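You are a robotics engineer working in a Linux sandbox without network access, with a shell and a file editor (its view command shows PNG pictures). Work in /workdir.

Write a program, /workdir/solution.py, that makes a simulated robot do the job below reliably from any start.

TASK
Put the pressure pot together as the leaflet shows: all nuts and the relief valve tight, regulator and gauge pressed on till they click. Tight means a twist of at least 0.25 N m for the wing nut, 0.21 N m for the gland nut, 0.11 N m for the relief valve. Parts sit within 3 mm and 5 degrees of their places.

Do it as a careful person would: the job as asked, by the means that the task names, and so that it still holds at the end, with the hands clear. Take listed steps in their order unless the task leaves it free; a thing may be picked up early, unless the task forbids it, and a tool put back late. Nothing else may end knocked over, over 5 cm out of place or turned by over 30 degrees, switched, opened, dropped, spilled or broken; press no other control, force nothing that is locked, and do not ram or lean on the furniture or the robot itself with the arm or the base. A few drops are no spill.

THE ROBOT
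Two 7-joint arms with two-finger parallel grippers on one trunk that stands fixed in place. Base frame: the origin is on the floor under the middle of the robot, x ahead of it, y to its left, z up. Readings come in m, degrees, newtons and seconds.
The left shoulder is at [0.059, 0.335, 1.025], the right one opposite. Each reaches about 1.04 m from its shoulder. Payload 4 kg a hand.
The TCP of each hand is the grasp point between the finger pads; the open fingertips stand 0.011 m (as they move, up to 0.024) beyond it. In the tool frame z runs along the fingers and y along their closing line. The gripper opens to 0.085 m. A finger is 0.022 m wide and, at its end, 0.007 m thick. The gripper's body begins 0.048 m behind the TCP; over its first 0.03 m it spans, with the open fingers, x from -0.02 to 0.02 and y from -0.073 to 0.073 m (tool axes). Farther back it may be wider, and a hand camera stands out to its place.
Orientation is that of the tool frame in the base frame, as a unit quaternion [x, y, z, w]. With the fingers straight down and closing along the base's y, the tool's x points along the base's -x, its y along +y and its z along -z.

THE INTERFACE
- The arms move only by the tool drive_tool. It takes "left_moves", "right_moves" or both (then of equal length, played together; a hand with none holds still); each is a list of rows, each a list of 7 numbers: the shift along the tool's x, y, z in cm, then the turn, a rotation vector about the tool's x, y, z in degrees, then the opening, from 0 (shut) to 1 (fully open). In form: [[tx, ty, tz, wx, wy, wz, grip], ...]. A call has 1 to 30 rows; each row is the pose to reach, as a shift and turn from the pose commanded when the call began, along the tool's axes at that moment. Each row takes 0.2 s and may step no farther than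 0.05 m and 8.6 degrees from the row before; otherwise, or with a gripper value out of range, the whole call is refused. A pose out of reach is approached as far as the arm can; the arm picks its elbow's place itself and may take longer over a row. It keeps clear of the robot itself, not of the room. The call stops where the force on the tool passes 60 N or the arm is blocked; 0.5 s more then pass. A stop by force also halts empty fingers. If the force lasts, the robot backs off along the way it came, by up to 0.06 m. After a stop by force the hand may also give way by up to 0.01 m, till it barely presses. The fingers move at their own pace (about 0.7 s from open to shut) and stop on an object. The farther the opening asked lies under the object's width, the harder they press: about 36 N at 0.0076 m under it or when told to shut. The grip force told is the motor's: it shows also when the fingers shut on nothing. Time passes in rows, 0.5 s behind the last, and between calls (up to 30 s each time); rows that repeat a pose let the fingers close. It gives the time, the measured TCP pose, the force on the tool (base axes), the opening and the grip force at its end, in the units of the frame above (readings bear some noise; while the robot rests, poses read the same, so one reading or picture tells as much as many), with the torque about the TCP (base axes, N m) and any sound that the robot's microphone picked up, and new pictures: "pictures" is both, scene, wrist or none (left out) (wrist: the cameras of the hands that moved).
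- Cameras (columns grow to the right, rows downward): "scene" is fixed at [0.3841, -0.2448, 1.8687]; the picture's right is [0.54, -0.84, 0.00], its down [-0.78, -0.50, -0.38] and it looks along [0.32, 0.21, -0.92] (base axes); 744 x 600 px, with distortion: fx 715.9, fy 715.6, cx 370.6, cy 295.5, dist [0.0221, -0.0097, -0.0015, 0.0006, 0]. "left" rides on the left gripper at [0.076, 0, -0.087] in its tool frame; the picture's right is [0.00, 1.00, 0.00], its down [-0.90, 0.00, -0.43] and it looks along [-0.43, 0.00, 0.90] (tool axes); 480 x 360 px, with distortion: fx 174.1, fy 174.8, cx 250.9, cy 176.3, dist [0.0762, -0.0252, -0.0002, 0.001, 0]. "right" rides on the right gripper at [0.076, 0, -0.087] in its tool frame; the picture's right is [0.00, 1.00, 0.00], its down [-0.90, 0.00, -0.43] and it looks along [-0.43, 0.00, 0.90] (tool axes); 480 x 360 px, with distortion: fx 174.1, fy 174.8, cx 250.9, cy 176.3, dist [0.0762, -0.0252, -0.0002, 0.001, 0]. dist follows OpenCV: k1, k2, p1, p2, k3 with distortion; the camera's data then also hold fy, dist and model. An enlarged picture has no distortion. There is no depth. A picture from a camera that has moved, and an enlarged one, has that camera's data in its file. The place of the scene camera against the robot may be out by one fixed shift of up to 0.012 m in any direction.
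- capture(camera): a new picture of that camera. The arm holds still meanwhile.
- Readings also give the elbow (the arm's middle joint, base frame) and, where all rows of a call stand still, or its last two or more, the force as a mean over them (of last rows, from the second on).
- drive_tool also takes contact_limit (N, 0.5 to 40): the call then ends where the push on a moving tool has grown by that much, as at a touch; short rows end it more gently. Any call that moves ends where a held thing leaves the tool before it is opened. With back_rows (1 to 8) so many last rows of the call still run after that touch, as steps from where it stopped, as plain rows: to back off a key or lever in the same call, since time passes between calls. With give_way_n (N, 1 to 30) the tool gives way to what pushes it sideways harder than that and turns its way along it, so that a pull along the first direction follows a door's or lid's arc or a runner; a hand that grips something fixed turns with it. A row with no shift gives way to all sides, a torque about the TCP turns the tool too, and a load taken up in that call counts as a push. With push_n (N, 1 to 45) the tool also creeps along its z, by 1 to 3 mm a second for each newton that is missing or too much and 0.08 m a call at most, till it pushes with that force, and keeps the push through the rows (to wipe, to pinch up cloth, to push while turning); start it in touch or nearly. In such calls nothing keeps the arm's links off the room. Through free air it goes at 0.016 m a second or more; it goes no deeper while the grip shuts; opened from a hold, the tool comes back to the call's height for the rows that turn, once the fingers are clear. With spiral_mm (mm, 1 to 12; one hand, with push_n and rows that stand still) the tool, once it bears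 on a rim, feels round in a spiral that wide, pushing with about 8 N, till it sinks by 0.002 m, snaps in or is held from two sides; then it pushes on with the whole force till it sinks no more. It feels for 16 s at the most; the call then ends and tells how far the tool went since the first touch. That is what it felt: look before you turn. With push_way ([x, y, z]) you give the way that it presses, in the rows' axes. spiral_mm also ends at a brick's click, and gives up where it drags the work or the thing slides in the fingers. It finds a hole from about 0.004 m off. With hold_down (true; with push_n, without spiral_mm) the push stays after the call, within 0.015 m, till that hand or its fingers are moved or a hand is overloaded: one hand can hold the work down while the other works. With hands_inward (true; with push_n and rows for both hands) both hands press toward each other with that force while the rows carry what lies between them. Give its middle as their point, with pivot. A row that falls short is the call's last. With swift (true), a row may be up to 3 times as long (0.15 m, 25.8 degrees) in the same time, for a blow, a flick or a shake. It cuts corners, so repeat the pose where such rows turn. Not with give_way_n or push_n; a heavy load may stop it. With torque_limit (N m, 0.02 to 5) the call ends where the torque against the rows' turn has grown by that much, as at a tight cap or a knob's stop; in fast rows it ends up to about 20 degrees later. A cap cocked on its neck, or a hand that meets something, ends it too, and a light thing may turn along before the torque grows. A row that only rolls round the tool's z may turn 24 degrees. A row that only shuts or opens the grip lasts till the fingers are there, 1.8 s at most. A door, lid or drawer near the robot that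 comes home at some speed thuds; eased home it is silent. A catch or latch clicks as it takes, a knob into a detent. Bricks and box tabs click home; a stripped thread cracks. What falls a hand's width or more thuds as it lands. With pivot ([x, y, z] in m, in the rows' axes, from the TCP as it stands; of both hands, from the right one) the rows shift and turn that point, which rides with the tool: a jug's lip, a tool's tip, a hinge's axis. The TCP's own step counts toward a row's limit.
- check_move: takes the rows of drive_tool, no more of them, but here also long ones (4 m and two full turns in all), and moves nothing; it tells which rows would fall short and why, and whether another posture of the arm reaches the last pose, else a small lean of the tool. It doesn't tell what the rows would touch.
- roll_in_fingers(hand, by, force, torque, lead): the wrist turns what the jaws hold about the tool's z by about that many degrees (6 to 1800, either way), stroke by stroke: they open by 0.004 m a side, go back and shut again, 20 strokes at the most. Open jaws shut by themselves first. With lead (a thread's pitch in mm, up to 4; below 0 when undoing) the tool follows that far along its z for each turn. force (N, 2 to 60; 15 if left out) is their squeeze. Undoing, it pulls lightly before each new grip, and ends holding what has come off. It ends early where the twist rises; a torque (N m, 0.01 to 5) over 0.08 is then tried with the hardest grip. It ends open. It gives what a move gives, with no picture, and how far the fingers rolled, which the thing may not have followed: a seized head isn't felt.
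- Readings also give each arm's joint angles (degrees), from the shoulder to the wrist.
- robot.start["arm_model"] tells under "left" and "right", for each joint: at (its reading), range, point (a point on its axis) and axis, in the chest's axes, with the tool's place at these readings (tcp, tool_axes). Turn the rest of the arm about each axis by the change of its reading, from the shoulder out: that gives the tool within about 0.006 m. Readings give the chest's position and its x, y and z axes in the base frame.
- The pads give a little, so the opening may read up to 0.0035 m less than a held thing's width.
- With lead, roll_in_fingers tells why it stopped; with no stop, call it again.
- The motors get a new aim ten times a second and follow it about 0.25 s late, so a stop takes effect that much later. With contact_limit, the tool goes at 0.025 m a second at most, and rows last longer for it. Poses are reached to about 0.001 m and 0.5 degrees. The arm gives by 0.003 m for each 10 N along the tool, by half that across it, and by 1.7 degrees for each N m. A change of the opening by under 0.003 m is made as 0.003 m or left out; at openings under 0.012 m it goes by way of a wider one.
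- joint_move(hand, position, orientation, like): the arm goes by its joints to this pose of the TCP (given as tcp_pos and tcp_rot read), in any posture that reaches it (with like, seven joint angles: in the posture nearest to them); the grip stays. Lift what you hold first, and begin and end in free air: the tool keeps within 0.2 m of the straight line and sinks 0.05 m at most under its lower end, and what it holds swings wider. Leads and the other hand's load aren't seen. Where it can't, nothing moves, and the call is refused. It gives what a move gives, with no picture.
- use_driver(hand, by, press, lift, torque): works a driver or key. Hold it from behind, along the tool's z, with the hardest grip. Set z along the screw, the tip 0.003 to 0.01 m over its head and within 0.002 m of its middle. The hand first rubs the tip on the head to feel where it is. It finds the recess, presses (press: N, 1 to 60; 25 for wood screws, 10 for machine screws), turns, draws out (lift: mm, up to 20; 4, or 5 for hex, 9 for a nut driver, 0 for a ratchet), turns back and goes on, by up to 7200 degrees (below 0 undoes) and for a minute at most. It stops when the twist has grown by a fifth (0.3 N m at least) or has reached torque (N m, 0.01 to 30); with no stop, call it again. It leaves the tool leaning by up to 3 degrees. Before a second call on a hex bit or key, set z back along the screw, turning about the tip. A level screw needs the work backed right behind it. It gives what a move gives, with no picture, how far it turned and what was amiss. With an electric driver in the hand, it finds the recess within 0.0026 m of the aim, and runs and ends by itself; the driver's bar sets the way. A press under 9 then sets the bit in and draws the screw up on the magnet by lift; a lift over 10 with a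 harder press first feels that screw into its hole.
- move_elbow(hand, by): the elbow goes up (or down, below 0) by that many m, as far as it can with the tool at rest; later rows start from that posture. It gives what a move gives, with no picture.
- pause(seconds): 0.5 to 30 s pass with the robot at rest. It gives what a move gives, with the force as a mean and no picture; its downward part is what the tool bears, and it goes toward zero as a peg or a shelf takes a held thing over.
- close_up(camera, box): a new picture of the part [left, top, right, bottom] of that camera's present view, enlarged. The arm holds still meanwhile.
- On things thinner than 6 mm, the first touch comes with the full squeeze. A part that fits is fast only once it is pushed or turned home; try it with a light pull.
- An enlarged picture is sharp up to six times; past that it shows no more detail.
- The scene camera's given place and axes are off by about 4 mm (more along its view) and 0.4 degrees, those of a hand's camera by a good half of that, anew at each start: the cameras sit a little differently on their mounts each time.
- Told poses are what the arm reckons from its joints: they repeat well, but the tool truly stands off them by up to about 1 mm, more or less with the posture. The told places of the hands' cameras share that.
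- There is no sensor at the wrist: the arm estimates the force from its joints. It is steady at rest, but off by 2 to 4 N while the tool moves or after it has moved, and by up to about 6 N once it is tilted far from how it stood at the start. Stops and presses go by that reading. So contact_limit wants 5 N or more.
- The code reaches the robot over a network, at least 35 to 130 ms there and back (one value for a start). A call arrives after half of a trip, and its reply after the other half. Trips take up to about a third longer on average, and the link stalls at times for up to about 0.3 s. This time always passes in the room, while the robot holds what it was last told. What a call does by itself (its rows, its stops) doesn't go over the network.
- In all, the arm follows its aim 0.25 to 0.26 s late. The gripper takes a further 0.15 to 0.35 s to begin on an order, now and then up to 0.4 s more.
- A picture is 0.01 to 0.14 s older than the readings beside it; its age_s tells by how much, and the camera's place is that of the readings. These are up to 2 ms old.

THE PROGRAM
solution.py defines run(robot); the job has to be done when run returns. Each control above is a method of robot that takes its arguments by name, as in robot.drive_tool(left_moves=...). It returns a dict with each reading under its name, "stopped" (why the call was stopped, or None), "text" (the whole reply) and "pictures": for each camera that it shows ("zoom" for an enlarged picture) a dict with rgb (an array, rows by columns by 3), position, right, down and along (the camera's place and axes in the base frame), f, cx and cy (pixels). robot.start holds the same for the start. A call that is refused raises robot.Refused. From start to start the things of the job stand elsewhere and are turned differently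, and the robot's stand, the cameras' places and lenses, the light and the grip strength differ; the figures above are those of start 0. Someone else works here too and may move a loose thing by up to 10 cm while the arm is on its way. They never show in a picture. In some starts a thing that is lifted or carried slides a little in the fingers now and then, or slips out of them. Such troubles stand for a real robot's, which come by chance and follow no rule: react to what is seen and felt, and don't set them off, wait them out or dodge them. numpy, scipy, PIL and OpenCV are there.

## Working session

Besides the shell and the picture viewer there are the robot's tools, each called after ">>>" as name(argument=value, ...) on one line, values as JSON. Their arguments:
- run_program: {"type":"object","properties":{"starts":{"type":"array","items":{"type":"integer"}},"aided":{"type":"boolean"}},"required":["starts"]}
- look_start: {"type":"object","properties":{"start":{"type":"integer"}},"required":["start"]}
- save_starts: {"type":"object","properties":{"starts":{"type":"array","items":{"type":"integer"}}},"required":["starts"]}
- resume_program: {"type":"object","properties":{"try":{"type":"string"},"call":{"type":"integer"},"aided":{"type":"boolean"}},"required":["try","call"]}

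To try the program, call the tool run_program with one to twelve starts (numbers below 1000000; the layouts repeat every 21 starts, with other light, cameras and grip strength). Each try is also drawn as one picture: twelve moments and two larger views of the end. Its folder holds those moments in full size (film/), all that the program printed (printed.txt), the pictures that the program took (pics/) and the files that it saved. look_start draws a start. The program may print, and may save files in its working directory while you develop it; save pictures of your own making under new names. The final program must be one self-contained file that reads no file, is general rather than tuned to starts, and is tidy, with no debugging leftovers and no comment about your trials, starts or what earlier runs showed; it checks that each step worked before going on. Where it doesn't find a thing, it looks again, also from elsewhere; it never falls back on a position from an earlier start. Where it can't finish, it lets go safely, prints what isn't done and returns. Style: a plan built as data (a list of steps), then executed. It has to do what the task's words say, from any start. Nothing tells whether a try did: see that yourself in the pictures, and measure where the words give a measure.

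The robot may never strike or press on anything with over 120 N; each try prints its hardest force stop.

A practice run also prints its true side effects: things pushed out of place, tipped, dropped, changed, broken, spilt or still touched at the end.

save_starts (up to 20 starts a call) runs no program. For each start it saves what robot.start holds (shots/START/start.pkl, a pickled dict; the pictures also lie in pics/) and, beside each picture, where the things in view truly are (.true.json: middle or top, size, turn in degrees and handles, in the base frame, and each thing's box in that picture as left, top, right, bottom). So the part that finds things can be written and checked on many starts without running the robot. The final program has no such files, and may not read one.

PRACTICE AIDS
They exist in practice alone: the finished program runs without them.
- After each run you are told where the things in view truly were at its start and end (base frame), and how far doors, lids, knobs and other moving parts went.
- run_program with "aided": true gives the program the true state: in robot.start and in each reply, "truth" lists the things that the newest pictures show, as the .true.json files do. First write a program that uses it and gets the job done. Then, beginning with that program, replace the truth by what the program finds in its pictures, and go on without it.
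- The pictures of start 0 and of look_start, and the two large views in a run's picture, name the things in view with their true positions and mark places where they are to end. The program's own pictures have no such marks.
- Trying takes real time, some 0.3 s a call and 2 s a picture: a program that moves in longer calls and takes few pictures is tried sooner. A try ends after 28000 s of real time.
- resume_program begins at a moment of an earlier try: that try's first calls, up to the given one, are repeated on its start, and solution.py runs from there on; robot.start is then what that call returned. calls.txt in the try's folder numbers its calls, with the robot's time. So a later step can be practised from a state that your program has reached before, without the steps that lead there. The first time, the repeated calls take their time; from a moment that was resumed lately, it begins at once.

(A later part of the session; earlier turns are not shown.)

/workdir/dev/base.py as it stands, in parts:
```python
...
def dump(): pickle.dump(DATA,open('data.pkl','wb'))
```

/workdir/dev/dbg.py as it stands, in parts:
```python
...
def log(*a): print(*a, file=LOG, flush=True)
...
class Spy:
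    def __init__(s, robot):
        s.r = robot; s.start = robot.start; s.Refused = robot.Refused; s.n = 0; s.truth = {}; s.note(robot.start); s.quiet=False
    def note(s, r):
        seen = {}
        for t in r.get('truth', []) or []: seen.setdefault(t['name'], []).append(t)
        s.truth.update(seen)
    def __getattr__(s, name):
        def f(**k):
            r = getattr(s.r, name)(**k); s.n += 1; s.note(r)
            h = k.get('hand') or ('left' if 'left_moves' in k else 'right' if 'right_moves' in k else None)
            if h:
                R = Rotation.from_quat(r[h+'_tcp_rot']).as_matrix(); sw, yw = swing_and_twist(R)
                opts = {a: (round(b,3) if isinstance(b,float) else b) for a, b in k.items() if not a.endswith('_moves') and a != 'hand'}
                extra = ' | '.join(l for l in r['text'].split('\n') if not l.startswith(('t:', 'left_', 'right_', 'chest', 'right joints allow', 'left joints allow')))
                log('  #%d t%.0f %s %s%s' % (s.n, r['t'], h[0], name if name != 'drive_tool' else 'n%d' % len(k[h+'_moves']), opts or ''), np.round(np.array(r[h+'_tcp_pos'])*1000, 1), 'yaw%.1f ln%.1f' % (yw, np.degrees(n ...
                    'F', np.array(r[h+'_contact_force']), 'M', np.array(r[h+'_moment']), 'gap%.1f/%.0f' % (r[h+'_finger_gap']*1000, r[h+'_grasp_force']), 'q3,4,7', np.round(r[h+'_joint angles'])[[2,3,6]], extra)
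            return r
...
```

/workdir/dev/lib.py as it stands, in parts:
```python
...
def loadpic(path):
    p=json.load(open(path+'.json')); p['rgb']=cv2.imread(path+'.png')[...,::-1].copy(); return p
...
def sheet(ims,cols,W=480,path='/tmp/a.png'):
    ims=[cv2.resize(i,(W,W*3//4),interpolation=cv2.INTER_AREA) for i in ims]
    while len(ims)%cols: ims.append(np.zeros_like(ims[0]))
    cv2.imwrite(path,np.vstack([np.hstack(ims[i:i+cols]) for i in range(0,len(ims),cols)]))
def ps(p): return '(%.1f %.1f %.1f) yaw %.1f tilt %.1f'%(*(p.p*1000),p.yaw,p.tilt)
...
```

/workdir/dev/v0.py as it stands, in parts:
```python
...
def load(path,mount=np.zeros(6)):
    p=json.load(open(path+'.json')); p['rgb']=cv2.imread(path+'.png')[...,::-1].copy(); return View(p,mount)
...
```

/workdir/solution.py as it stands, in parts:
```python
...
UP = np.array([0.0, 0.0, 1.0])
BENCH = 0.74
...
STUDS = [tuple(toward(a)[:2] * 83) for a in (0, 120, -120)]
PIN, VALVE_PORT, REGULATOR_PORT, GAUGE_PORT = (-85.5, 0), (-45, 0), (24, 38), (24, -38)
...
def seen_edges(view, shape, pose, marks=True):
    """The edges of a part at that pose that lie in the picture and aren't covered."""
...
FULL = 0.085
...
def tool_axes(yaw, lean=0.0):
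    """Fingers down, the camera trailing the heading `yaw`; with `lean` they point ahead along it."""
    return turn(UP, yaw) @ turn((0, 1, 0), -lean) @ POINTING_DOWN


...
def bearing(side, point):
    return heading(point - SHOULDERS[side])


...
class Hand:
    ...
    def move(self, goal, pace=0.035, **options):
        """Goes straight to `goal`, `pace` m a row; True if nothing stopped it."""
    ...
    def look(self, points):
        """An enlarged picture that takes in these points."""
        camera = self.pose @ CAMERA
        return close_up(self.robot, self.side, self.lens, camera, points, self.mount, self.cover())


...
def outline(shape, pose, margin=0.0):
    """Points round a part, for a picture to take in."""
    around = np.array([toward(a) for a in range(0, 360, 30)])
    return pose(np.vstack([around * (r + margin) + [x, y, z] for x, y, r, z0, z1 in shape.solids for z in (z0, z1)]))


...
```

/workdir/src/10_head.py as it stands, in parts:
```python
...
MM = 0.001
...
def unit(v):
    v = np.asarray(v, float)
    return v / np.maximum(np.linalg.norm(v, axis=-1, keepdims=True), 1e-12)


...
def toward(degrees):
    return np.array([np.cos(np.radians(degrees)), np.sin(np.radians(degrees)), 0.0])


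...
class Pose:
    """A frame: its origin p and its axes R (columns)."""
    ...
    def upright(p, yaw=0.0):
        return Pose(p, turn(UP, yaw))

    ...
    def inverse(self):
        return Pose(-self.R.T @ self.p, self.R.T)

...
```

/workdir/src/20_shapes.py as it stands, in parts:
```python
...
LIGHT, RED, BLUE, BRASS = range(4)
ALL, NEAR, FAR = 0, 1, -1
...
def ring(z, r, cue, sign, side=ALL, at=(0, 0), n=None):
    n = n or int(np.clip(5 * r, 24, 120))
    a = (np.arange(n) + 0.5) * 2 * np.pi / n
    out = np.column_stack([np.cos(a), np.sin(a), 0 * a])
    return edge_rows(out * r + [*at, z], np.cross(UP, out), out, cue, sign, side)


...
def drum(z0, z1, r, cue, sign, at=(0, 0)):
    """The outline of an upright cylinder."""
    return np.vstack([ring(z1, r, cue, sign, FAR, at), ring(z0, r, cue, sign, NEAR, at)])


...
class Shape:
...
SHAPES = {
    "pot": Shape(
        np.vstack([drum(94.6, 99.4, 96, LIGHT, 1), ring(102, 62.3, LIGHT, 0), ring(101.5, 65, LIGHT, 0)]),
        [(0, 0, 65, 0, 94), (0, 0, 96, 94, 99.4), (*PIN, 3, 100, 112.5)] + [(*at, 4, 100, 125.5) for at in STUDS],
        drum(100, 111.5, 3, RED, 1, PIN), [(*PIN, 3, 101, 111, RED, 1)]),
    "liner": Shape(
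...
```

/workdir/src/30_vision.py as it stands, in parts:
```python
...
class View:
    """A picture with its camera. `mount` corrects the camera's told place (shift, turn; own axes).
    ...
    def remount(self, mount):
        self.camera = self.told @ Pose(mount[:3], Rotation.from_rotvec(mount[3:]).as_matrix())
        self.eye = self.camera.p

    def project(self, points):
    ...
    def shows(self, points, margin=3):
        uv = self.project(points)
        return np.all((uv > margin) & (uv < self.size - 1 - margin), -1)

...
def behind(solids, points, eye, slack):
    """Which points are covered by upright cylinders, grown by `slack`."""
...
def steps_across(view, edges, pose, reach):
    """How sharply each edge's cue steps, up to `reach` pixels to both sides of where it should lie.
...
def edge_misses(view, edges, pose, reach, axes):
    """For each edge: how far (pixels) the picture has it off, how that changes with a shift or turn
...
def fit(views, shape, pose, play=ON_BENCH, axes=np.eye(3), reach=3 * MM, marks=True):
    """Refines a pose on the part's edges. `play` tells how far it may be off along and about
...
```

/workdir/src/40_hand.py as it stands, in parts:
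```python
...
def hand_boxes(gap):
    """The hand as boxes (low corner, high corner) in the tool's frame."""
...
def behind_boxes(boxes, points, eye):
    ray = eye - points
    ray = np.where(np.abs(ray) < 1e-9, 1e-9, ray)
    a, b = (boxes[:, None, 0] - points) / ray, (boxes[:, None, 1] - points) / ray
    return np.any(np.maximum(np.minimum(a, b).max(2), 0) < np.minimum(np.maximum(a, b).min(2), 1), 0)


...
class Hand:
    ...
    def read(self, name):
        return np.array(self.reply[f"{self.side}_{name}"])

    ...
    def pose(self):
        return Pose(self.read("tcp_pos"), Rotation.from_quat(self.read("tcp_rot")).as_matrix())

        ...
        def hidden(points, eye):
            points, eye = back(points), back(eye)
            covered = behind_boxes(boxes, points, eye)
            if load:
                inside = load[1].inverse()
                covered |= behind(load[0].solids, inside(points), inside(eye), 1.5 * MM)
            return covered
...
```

View /tmp/a.png

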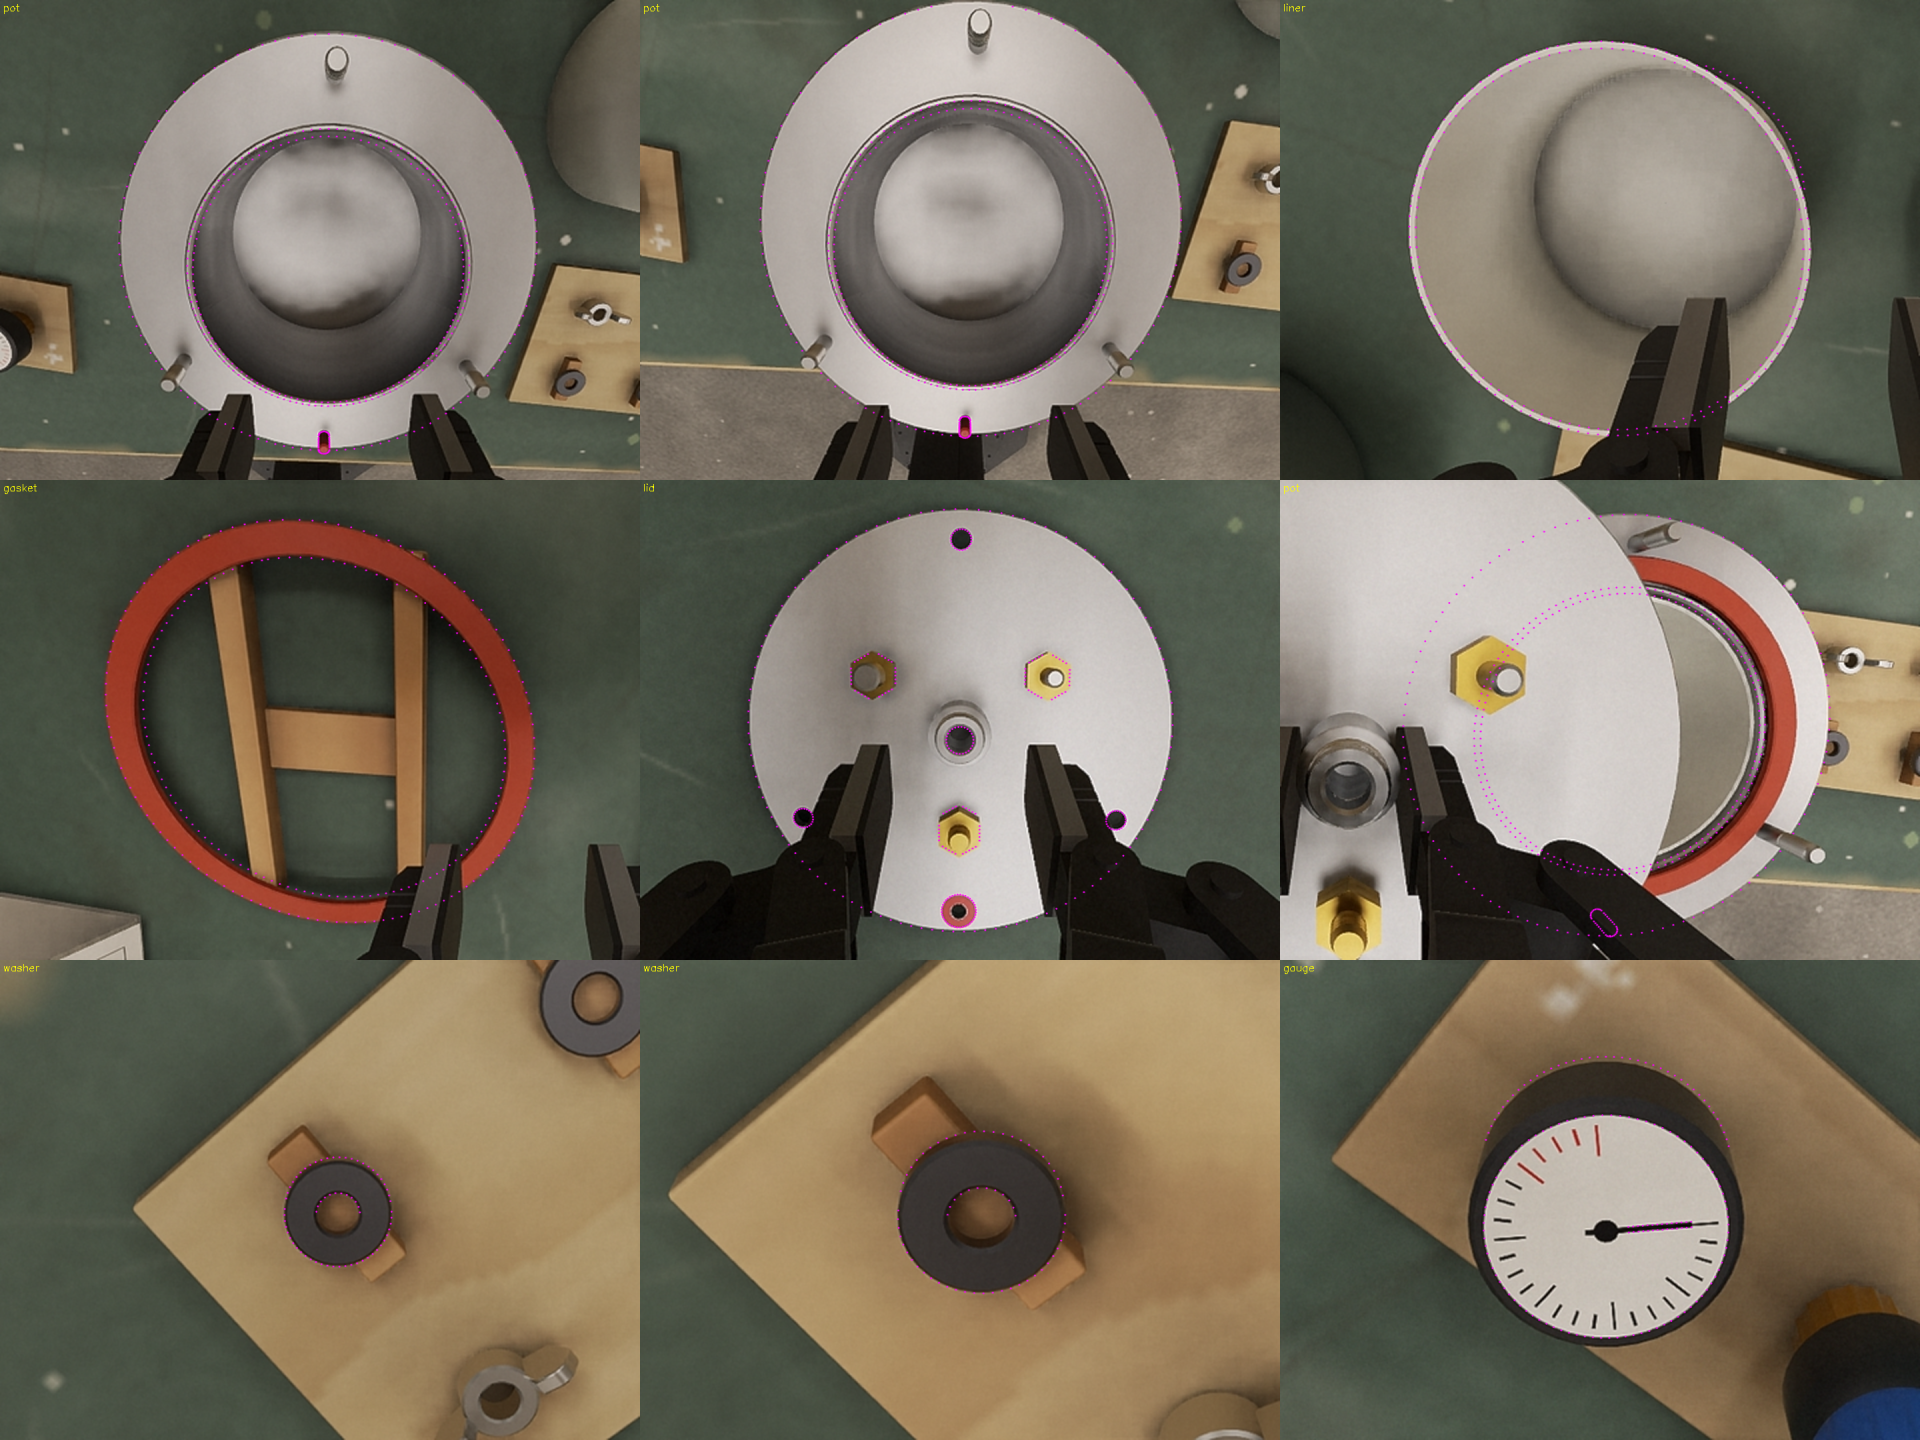

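```bash
cd /workdir && cat >> dev/lib.py <<'E'
def unwrap(view,pose,z,r0,r1,k=12,W=900,marks=(),at=(0,0)):
    a=np.linspace(0,2*np.pi,W,endpoint=False); r=np.arange(r1,r0,-1/k)
    P=np.stack([r[:,None]*np.cos(a)+at[0],r[:,None]*np.sin(a)+at[1],np.full((len(r),W),z)],-1)*MM
    uv=view.project(pose(P)).astype(np.float32); im=cv2.remap(np.ascontiguousarray(view.rgb[...,::-1]),uv[...,0],uv[...,1],cv2.INTER_CUBIC)
    for m in marks: im[int((r1-m)*k),::6]=(255,0,255)
    im[-2:]=0
    return im
E
cat > /tmp/s.py <<'E'
exec(open('/workdir/dev/lib.py').read())
mR=np.array([-1.9566, -0.1064, -3.9177, -0.2365, -2.9873, -0.0238])*1e-3; mL=np.array([-0.0266,  0.4942,  1.3554,  0.0638, -1.4979,  0.1575])*1e-3
ims=[]
for pic,m,name,p,yaw,z,r0,r1,mk in [(47,mR,'pot',(672,-11,740),1,100,91,100,[96]),(53,mR,'pot',(594,-16,740),1,100,91,100,[96]),(53,mR,'pot',(594,-16,740),1,102,57,69,[62,65]),(79,mR,'gasket',(779,-389,752),0,4,60,81,[66,76]),(104,mL,'lid',(826,274,740),2,6,91,100,[96]),(56,mR,'liner',(763,-197,740),0,95,55,65,[59,61])]:
    v=View(loadpic('runs/009_start5/pics/%03d_zoom'%pic),m); sh=SHAPES[name]
    r=fit([v],sh,Pose.upright(np.array(p)*MM,yaw)); r2=fit([v],sh,r.pose,play=[.01,.01,.01,.05,.05,0.1]); print(name,ps(r.pose),ps(r2.pose),r.quality,r2.quality,r2.pose.R[:,2])
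    ims.append(unwrap(v,r.pose,z,r0,r1,marks=mk,W=1200))
cv2.imwrite('/tmp/a.png',np.vstack(ims))
E
python3 /tmp/s.py
```

```text
pot (671.9 -10.4 740.0) yaw 1.3 tilt 0.0 (673.2 -11.7 739.8) yaw 1.7 tilt 1.3 0.714815571908086 0.7385985955894473 [-0.0144  0.0179  0.9997]
pot (594.1 -15.3 740.0) yaw 1.0 tilt 0.0 (595.2 -16.6 738.6) yaw 1.9 tilt 1.3 0.737937329826939 0.7340555025991577 [-0.003   0.0228  0.9997]
pot (594.1 -15.3 740.0) yaw 1.0 tilt 0.0 (595.2 -16.6 738.6) yaw 1.9 tilt 1.3 0.737937329826939 0.7340555025991577 [-0.003   0.0228  0.9997]
gasket (779.5 -390.1 752.0) yaw 0.0 tilt 0.0 (779.3 -390.1 752.9) yaw -0.0 tilt 0.3 0.5877297926782197 0.7721385921644178 [-0.0054 -0.0028  1.    ]
lid (826.4 274.3 740.0) yaw 1.9 tilt 0.0 (826.4 274.3 739.2) yaw 1.9 tilt 0.3 0.7952491004538857 0.8090821367439519 [0.0049 0.0009 1.    ]
liner (764.3 -196.7 740.0) yaw 0.0 tilt 0.0 (762.9 -195.0 739.8) yaw 0.0 tilt 1.6 0.7242415031928077 0.8388162442928798 [ 0.0172 -0.0213  0.9996]
```

View /tmp/a.png

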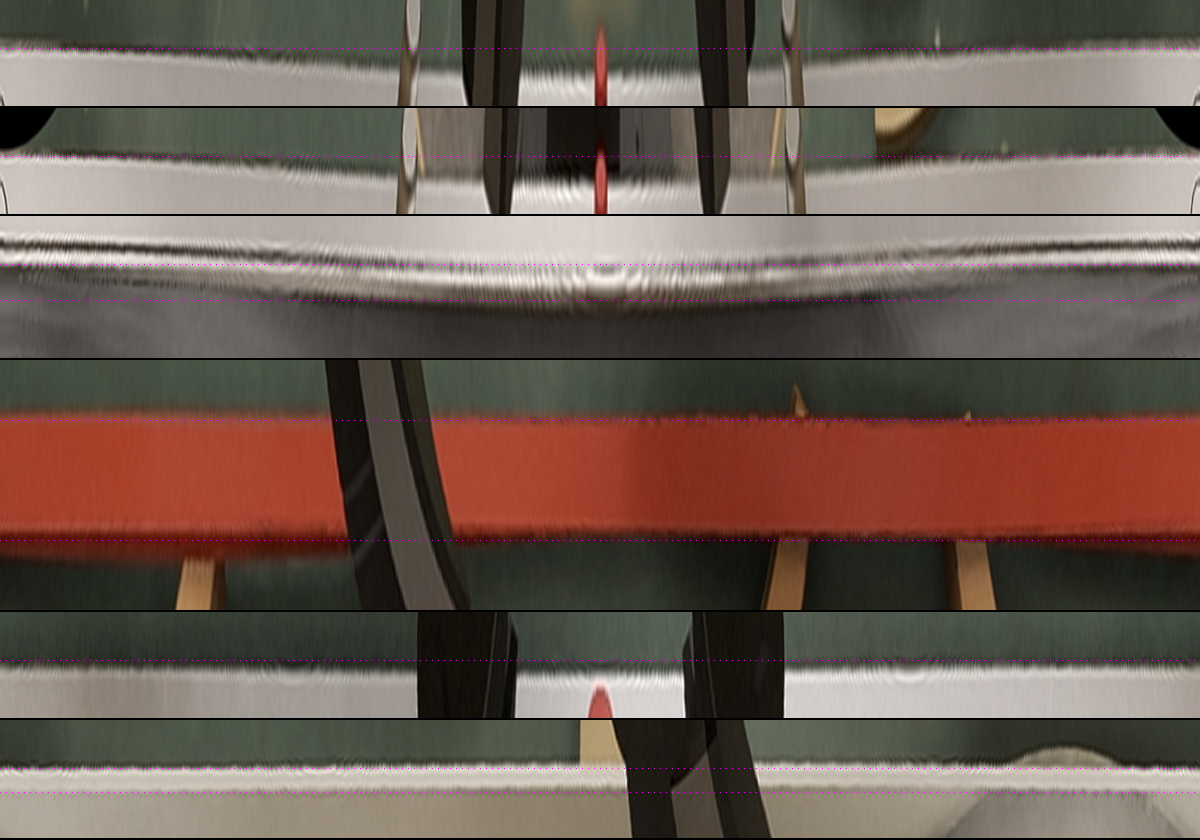

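```bash
cd /workdir && sed -n '40,52p;80,90p' runs/009_start5/calls.txt | cut -c1-200; sed -n 20,30p runs/009_start5/log.txt | cut -c1-200
```

```text
40 62.0 s drive_tool
41 65.6 s drive_tool
42 66.4 s drive_tool
43 68.0 s drive_tool
44 68.1 s close_up
45 71.3 s drive_tool
46 71.4 s close_up
47 72.5 s drive_tool
48 74.3 s drive_tool
49 75.8 s drive_tool
50 75.9 s close_up
51 77.6 s drive_tool
52 77.7 s close_up
80 115.5 s drive_tool
81 117.1 s drive_tool
82 117.2 s capture
83 117.3 s close_up
84 121.0 s drive_tool
85 125.1 s drive_tool
86 127.0 s drive_tool
87 127.1 s close_up
88 128.3 s drive_tool
89 130.1 s drive_tool
90 131.5 s drive_tool
  #36 t52 r n6 [ 570.8 -327.3  950.8] yaw46.0 ln0.2 F [0.1 0.3 0.5] M [-0.04 -0.01 -0.17] gap85.1/0 q3,4,7 [  47.   82. -112.] 
cal right array([-1.9566, -0.1064, -3.9177, -0.2365, -2.9873, -0.0238]) [ 0.05 -0.45 -0.15  0.07  0.49  0.2  -0.13  0.05 -0.1   0.04  0.06  0.25 -0.22 -0.39 -0.14  0.11  0.14  0.11 -0.1  -0.01 -0.2  -
  #38 t57 r n20 [651.6 -12.1 939.2] yaw-177.3 ln0.5 F [ 0.9  0.9 -1. ] M [-0.01 -0.02 -0.01] gap50.4/0 q3,4,7 [ 12.  31. -22.] 
see pot scan0.84 q0.73 (672.8 -10.5 740.0) yaw 1.2 tilt 0.0
  #40 t62 r n5{'contact_limit': 8} [647.4 -11.3 845.4] yaw-177.3 ln0.2 F [ 0.5 -0.4 -1.5] M [0.15 0.04 0.08] gap50.4/0 q3,4,7 [ 13.  45. -21.] 
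  #41 t66 r n15 [552.  -17.7 846.2] yaw-177.5 ln0.6 F [ 8.3 -0.2 -0.7] M [0.21 0.19 0.05] gap50.0/0 q3,4,7 [ 12.  73. -23.] 
  #42 t66 r n1 [559.2 -16.5 845.1] yaw-177.4 ln0.0 F [ 0.6  0.7 -1. ] M [-0.2  -0.06  0.01] gap50.4/0 q3,4,7 [ 12.  71. -22.] 
  #43 t68 r n5 [560.4 -16.8 945.3] yaw-177.4 ln0.2 F [ 1.1  0.2 -0.4] M [ 0.02  0.22 -0.06] gap50.4/0 q3,4,7 [ 13.  62. -24.] 
see pot scan0.82 q0.67 (596.5 -14.8 740.0) yaw 1.2 tilt 0.0
  #45 t71 r n12 [ 770.2 -256.8  944.8] yaw-169.2 ln14.9 F [ 1.4  0.3 -0.6] M [ 0.04  0.18 -0.07] gap30.4/0 q3,4,7 [11. 49. 10.] 
see liner scan0.84 q0.78 (764.4 -196.7 740.0) yaw -5.0 tilt 0.0
```

```bash
cd /workdir && cat >> dev/dbg.py <<'E'
_fit = fit; NFIT = [0]
def fit(views, shape, pose, *a, **k):
    r = _fit(views, shape, pose, *a, **k); NFIT[0] += 1
    name = [n for n, s in SHAPES.items() if s is shape]; name = name[0] if name else '?'
    log('  fit%d %s' % (NFIT[0], name), ps(r.pose), 'q%.2f n%d' % (r.quality, r.edges), 'd', np.round((r.pose.p - pose.p) * 1000, 1), 'doubt', np.round(r.doubt * ([1000] * 3 + [57.3] * 3), 2))
    for i, view in enumerate(views[-2:]):
        im = np.ascontiguousarray(view.rgb[..., ::-1]); e = seen_edges(view, shape, r.pose)
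        for u in view.project(r.pose(e[:, :3])): cv2.circle(im, tuple(int(round(c * 16)) for c in u), 8, (255, 0, 255), -1, cv2.LINE_AA, 4)
        cv2.putText(im, '%d %s q%.2f' % (NFIT[0], name, r.quality), (4, 16), 0, 0.5, (0, 255, 255), 1)
        cv2.imwrite('fit%03d_%d.jpg' % (NFIT[0], i), im, [cv2.IMWRITE_JPEG_QUALITY, 88])
    return r
E
cat > dev/fits.py <<'E'
import sys,glob,cv2,numpy as np,os
run=sys.argv[1]
run=sorted(glob.glob('/workdir/runs/*'))[int(run)] if run.startswith('-') else glob.glob('/workdir/runs/%03d_*'%int(run))[0]
f=[]
for part in sys.argv[2].split(','):
    a,b=(part.split('-')*2)[:2]
    for i in range(int(a),int(b)+1): f+=sorted(glob.glob(run+'/fit%03d_*.jpg'%i))
cols=int(sys.argv[3]) if len(sys.argv)>3 else 3; W=int(sys.argv[4]) if len(sys.argv)>4 else 480
ims=[cv2.resize(cv2.imread(x),(W,W*3//4),interpolation=cv2.INTER_AREA) for x in f]
while len(ims)%cols: ims.append(np.zeros_like(ims[0]))
cv2.imwrite('/tmp/a.png',np.vstack([np.hstack(ims[i:i+cols]) for i in range(0,len(ims),cols)])); print(run,len(f))
E
cat > /tmp/x3.py <<'E'
def ball(p,r): return p+np.vstack([np.eye(3),-np.eye(3)])*r
def run(robot):
    robot=Spy(robot); R=Hand(robot,'right'); L=Hand(robot,'left')
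    pot=Pose.upright((0.5945,-0.016,BENCH),1); data=[]
    for h in (R,L):
        h.opening=FULL
        b=bearing(h.side,pot.p); order=[(180,0.18),(180,0.28),(300,0.28),(300,0.18),(60,0.18),(60,0.28)]
        for sp,z in order:
            Rh=tool_axes(b+sp); h.move(Pose(pot.p+UP*z+Rh[:,0]*-0.02,Rh))
            pts=[outline(SHAPES['pot'],pot,0.004)]+([ball(pot((np.r_[at,115])*MM),0.016) for at in STUDS+[PIN]] if z<0.2 else [])
            for k,p in enumerate(pts):
                v=h.look(p); data.append(dict(side=h.side,k=k,pic=robot.last,tool=(h.pose.p,h.pose.R),gap=h.gap))
        h.move(Pose((0.35,-0.45 if h is R else 0.45,1.05),tool_axes(180)))
    pickle.dump(data,open('data.pkl','wb'))
E
sed -i "s/r = getattr(s.r, name)(\*\*k); s.n += 1; s.note(r)/r = getattr(s.r, name)(**k); s.n += 1; s.note(r); s.last = list(r['pictures'].values())[0] if r.get('pictures') else None/" dev/dbg.py
cat > dev/b0.sh <<'E'
#!/bin/bash
cd /workdir; cat src/[1-4]*.py dev/dbg.py "$@" > solution.py; python3 -m py_compile solution.py
E
chmod +x dev/b0.sh; dev/b0.sh /tmp/x3.py
```

```text
(no output)
```

>>> resume_program(try="009_start5", call=44, aided=true)

```text
start 5: the program crashed; ended at 68 s after 0 calls; force stops 0; side effects: none; picture: runs/010_start5/film.png
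truly, at the start (base frame, m): pressure pot middle [0.672, -0.011, 0.803], turned -89.0 degrees; pot liner middle [0.763, -0.197, 0.787], turned -95.0 degrees; lid gasket middle [0.779, -0.389, 0.754], turned -94.0 degrees; pot lid middle [0.826, 0.274, 0.757], turned -88.0 degrees; pick-up tube middle [0.637, 0.436, 0.824], turned -98.0 degrees; clamp washer middle [0.58, -0.198, 0.758], turned -94.0 degrees; clamp washer middle [0.576, -0.263, 0.758], turned -94.0 degrees; clamp washer middle [0.571, -0.328, 0.758], turned -94.0 degrees; wing nut middle [0.635, -0.202, 0.758], turned -94.0 degrees; wing nut middle [0.631, -0.267, 0.758], turned -94.0 degrees; wing nut middle [0.626, -0.332, 0.758], turned -94.0 degrees; gland nut middle [0.628, 0.373, 0.756], turned -98.0 degrees; relief valve middle [0.621, 0.322, 0.766], turned -98.0 degrees; air regulator middle [0.614, 0.274, 0.777], turned -98.0 degrees; air gauge middle [0.604, 0.208, 0.766], turned -98.0 degrees; fittings block middle [0.62, 0.317, 0.762], turned -98.0 degrees
truly, at the end (base frame, m): pressure pot middle [0.594, -0.016, 0.803], turned -89.0 degrees; pot liner middle [0.763, -0.197, 0.787], turned -95.0 degrees; lid gasket middle [0.779, -0.389, 0.754], turned -94.0 degrees; pot lid middle [0.826, 0.274, 0.757], turned -88.0 degrees; pick-up tube middle [0.637, 0.436, 0.824], turned -98.0 degrees; clamp washer middle [0.58, -0.198, 0.758], turned -94.0 degrees; clamp washer middle [0.576, -0.263, 0.758], turned -94.0 degrees; clamp washer middle [0.571, -0.328, 0.758], turned -94.0 degrees; wing nut middle [0.635, -0.202, 0.758], turned -94.0 degrees; wing nut middle [0.631, -0.267, 0.758], turned -94.0 degrees; wing nut middle [0.626, -0.332, 0.758], turned -94.0 degrees; gland nut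 middle [0.628, 0.373, 0.756], turned -98.0 degrees; relief valve middle [0.621, 0.322, 0.766], turned -98.0 degrees; air regulator middle [0.614, 0.274, 0.777], turned -98.0 degrees; air gauge middle [0.604, 0.208, 0.766], turned -98.0 degrees; nut board middle [0.604, -0.265, 0.748], turned -94.0 degrees
Traceback (most recent call last):
  File "solution.py", line 647, in run
    robot=Spy(robot); R=Hand(robot,'right'); L=Hand(robot,'left')
                        ~~~~^^^^^^^^^^^^^^^
  File "solution.py", line 492, in __init__
    self.lens = robot.start["pictures"][side]
                ~~~~~~~~~~~~~~~~~~~~~~~^^^^^^
KeyError: 'right'
```

```bash
cd /workdir && python3 - <<'E'
s=open('dev/dbg.py').read()
s=s.replace("s.note(robot.start); s.quiet=False","""s.note(robot.start); s.quiet=False
        if 'left' not in (robot.start.get('pictures') or {}) or 'right' not in robot.start['pictures']:
            s.start = dict(robot.start); s.start['pictures'] = {c: s.capture(camera=c)['pictures'][c] for c in ('left', 'right', 'scene')}""")
open('dev/dbg.py','w').write(s)
E
dev/b0.sh /tmp/x3.py
```

```text
(no output)
```

>>> resume_program(try="009_start5", call=44, aided=true)

```text
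start 5: the program ran to its end; ended at 123 s after 56 calls; force stops 0; side effects: none; picture: runs/011_start5/film.png
truly, at the start (base frame, m): pressure pot middle [0.672, -0.011, 0.803], turned -89.0 degrees; pot liner middle [0.763, -0.197, 0.787], turned -95.0 degrees; lid gasket middle [0.779, -0.389, 0.754], turned -94.0 degrees; pot lid middle [0.826, 0.274, 0.757], turned -88.0 degrees; pick-up tube middle [0.637, 0.436, 0.824], turned -98.0 degrees; clamp washer middle [0.58, -0.198, 0.758], turned -94.0 degrees; clamp washer middle [0.576, -0.263, 0.758], turned -94.0 degrees; clamp washer middle [0.571, -0.328, 0.758], turned -94.0 degrees; wing nut middle [0.635, -0.202, 0.758], turned -94.0 degrees; wing nut middle [0.631, -0.267, 0.758], turned -94.0 degrees; wing nut middle [0.626, -0.332, 0.758], turned -94.0 degrees; gland nut middle [0.628, 0.373, 0.756], turned -98.0 degrees; relief valve middle [0.621, 0.322, 0.766], turned -98.0 degrees; air regulator middle [0.614, 0.274, 0.777], turned -98.0 degrees; air gauge middle [0.604, 0.208, 0.766], turned -98.0 degrees; fittings block middle [0.62, 0.317, 0.762], turned -98.0 degrees
truly, at the end (base frame, m): pressure pot middle [0.594, -0.016, 0.803], turned -89.0 degrees; pot liner middle [0.763, -0.197, 0.787], turned -95.0 degrees; lid gasket middle [0.779, -0.389, 0.754], turned -94.0 degrees; pot lid middle [0.826, 0.274, 0.757], turned -88.0 degrees; pick-up tube middle [0.637, 0.436, 0.824], turned -98.0 degrees; clamp washer middle [0.58, -0.198, 0.758], turned -94.0 degrees; clamp washer middle [0.576, -0.263, 0.758], turned -94.0 degrees; clamp washer middle [0.571, -0.328, 0.758], turned -94.0 degrees; wing nut middle [0.635, -0.202, 0.758], turned -94.0 degrees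; wing nut middle [0.631, -0.267, 0.758], turned -94.0 degrees; wing nut middle [0.626, -0.332, 0.758], turned -94.0 degrees; gland nut middle [0.628, 0.373, 0.756], turned -98.0 degrees; relief valve middle [0.621, 0.322, 0.766], turned -98.0 degrees; air regulator middle [0.614, 0.274, 0.777], turned -98.0 degrees; air gauge middle [0.604, 0.208, 0.766], turned -98.0 degrees; fittings block middle [0.62, 0.317, 0.762], turned -98.0 degrees
```

```bash
cd /workdir && cat > /tmp/s.py <<'E'
exec(open('/workdir/dev/lib.py').read())
D=pickle.load(open('runs/011_start5/data.pkl','rb'))
sheet([d['pic']['rgb'][...,::-1] for d in D[:18]],6,W=320)
E
python3 /tmp/s.py
```

```text
(no output)
```

View /tmp/a.png

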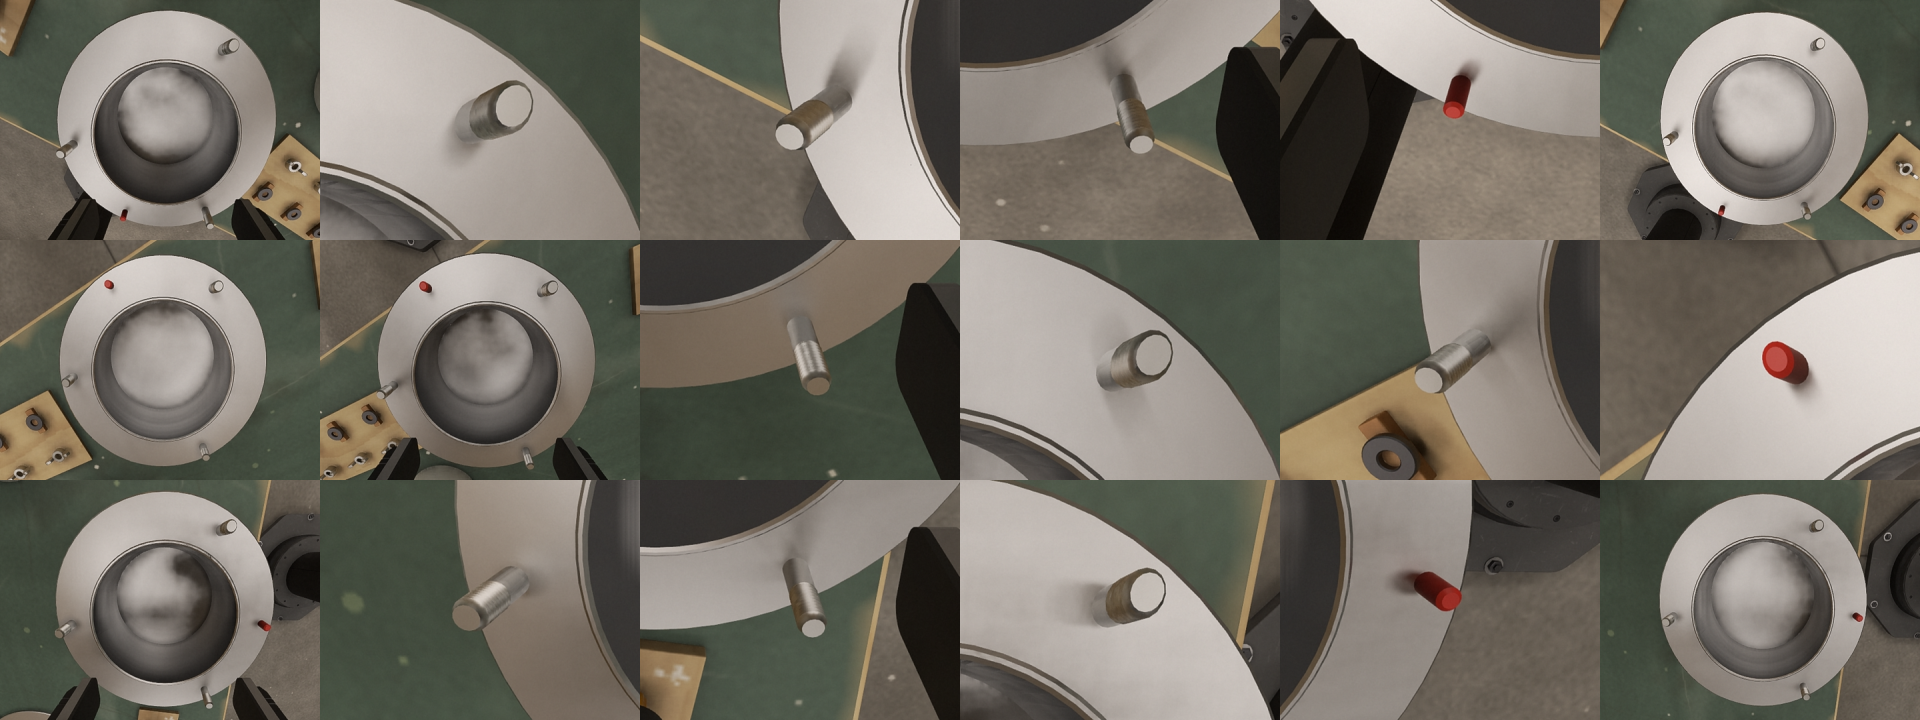

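```bash
cd /workdir && cat >> dev/lib.py <<'E'
def dview(d,mount=np.zeros(6)):
    back=Pose(*d['tool']).inverse(); boxes=hand_boxes(d['gap'])[:10]+np.array([-1,1])[:,None]*1.2*MM
    return View(d['pic'],mount,lambda p,e: behind_boxes(boxes,back(p),back(e)))
def bundle(views,make,x0,sig,solids,iters=(3,2,1,0.6,0.4),verbose=True):
    """make(x)->(mount,pose,edges). numeric bundle"""
    x=np.array(x0,float); sig=np.array(sig,float)
    for reach in iters:
        mount,pose,E=make(x); found=[]
        for v in views:
            v.remount(mount); eye=pose.inverse()(v.eye)
            fac=np.sum(unit(eye-E[:,:3])*E[:,6:9],1); keep=(E[:,11]==ALL)|(E[:,11]*fac>0)
            P=pose(E[:,:3]); keep&=~behind(solids,E[:,:3],eye,-0.7*MM)&v.shows(P)
            if v.hidden: keep&=~v.hidden(P,v.eye)
            if keep.sum()<3: continue
            miss,sl,clear,pix=edge_misses(v,E[keep],pose,reach*MM,np.eye(3)); uv,n,_,_=steps_across(v,E[keep],pose,2)
            found.append((v,keep,uv+n*miss[:,None],n,clear,pix))
        def res(x):
            mount,pose,E=make(x); out=[]
            for v,keep,uv,n,clear,pix in found:
                v.remount(mount); out.append(np.sum((v.project(pose(E[keep,:3]))-uv)*n,1)*pix/MM*np.sqrt(clear))
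            return out
        r=least_squares(lambda y:np.r_[np.concatenate(res(y))/max(0.15,0.2*reach)*0.4,(y-x0)/sig],x,x_scale=sig,loss='soft_l1',f_scale=0.5,max_nfev=8); x=r.x
    if verbose: print('per view rms',np.round([1.48*np.median(abs(o)) for o in res(x)],2))
    return x
E
cat > /tmp/s.py <<'E'
exec(open('/workdir/dev/lib.py').read())
D=pickle.load(open('runs/011_start5/data.pkl','rb'))
M=dict(right=np.array([-1.9566, -0.1064, -3.9177, -0.2365, -2.9873, -0.0238]),left=np.array([-0.0266,  0.4942,  1.3554,  0.0638, -1.4979,  0.1575]))
for side in M:
    V=[dview(d) for d in D if d['side']==side]
    def make(x):
        E=np.vstack([ring(100,x[10],LIGHT,1,FAR,n=160)]+[ring(x[12],x[11],LIGHT,1,at=tuple(toward(a)[:2]*x[13]),n=24) for a in (0,120,-120)]+[drum(100,x[15],3,RED,1,(-x[14],0))])
        return x[:6]*MM,Pose.upright(x[6:9]*MM,x[9]),E
    x0=np.r_[M[side],594.5,-16,740,1,95.2,2.9,125.5,83,85.5,112]
    x=bundle(V,make,x0,[3]*3+[5]*3+[3,3,3,2,1,1,2,1,1,2],SHAPES['pot'].solids)
    print(side,np.round(x,2))
    for v in V:
        v.remount(x[:6]*MM)
    sh=Shape(make(x)[2][:160],SHAPES['pot'].solids/MM,make(x)[2][160:])
    groups=[[0],[0,1,2,3,4],[5],[6],[7],[7,8,9,10,11],[12],[12,13,14,15,16],[17]]
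    for g in groups:
        a=fit([V[i] for i in g],sh,make(x)[1]); b=fit([V[i] for i in g],sh,make(x)[1],play=(.02,.02,.002,0,0,.1)); print(g,ps(a.pose),'|',ps(b.pose),'q%.2f'%b.quality)
E
python3 /tmp/s.py
```

```text
per view rms [0.34 0.17 0.1  0.16 0.13 0.24 0.13 0.11 0.45 0.14 0.16 0.25 0.22 0.24 0.37 0.2  0.19 0.27]
right [ -1.67  -0.13  -2.72   0.53  -3.52   1.14 594.85 -15.54 738.71   0.93  95.04   2.95 125.46  83.05  86.34 111.16]
[0] (594.9 -15.3 738.7) yaw 0.9 tilt 0.0 | (594.9 -15.3 738.6) yaw 0.9 tilt 0.0 q0.97
[0, 1, 2, 3, 4] (594.8 -15.4 738.7) yaw 0.9 tilt 0.0 | (594.8 -15.4 738.7) yaw 0.9 tilt 0.0 q0.93
[5] (594.9 -15.7 738.7) yaw 0.9 tilt 0.0 | (594.9 -15.7 738.9) yaw 0.9 tilt 0.0 q0.96
[6] (594.9 -15.6 738.7) yaw 0.9 tilt 0.0 | (594.9 -15.6 738.8) yaw 0.9 tilt 0.0 q0.97
[7] (594.8 -15.6 738.7) yaw 1.0 tilt 0.0 | (594.8 -15.5 738.6) yaw 1.0 tilt 0.0 q0.96
[7, 8, 9, 10, 11] (595.0 -15.5 738.7) yaw 0.9 tilt 0.0 | (595.0 -15.5 738.8) yaw 0.9 tilt 0.0 q0.92
[12] (594.7 -15.5 738.7) yaw 0.9 tilt 0.0 | (594.7 -15.5 738.6) yaw 0.9 tilt 0.0 q0.96
[12, 13, 14, 15, 16] (594.6 -15.3 738.7) yaw 1.0 tilt 0.0 | (594.6 -15.3 738.7) yaw 1.0 tilt 0.0 q0.90
[17] (595.0 -15.7 738.7) yaw 0.9 tilt 0.0 | (595.0 -15.7 738.5) yaw 0.9 tilt 0.0 q0.97
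per view rms [0.23 0.36 0.08 0.24 0.21 0.16 0.22 0.23 0.16 0.1  0.12 0.12 0.18 0.15 0.14 0.14 0.14 0.13]
left [ -0.18   0.36   2.25   0.03  -0.79   0.9  594.4  -16.24 738.9    0.96  95.13   2.95 125.58  83.08  86.39 111.44]
[0] (594.4 -16.1 738.9) yaw 1.0 tilt 0.0 | (594.4 -16.1 738.7) yaw 1.0 tilt 0.0 q0.97
[0, 1, 2, 3, 4] (594.3 -16.2 738.9) yaw 1.0 tilt 0.0 | (594.2 -16.2 738.8) yaw 1.0 tilt 0.0 q0.93
[5] (594.5 -16.3 738.9) yaw 1.0 tilt 0.0 | (594.5 -16.3 738.8) yaw 1.0 tilt 0.0 q0.97
[6] (594.5 -16.4 738.9) yaw 1.0 tilt 0.0 | (594.5 -16.4 739.0) yaw 1.0 tilt 0.0 q0.97
[7] (594.4 -16.1 738.9) yaw 0.9 tilt 0.0 | (594.4 -16.1 738.9) yaw 0.9 tilt 0.0 q0.96
[7, 8, 9, 10, 11] (594.4 -16.2 738.9) yaw 1.0 tilt 0.0 | (594.5 -16.2 739.0) yaw 1.0 tilt 0.0 q0.94
[12] (594.3 -16.3 738.9) yaw 0.9 tilt 0.0 | (594.3 -16.3 738.8) yaw 0.9 tilt 0.0 q0.96
[12, 13, 14, 15, 16] (594.4 -16.2 738.9) yaw 1.0 tilt 0.0 | (594.4 -16.2 738.9) yaw 1.0 tilt 0.0 q0.94
[17] (594.4 -16.3 738.9) yaw 1.0 tilt 0.0 | (594.5 -16.3 738.9) yaw 1.0 tilt 0.0 q0.96
```

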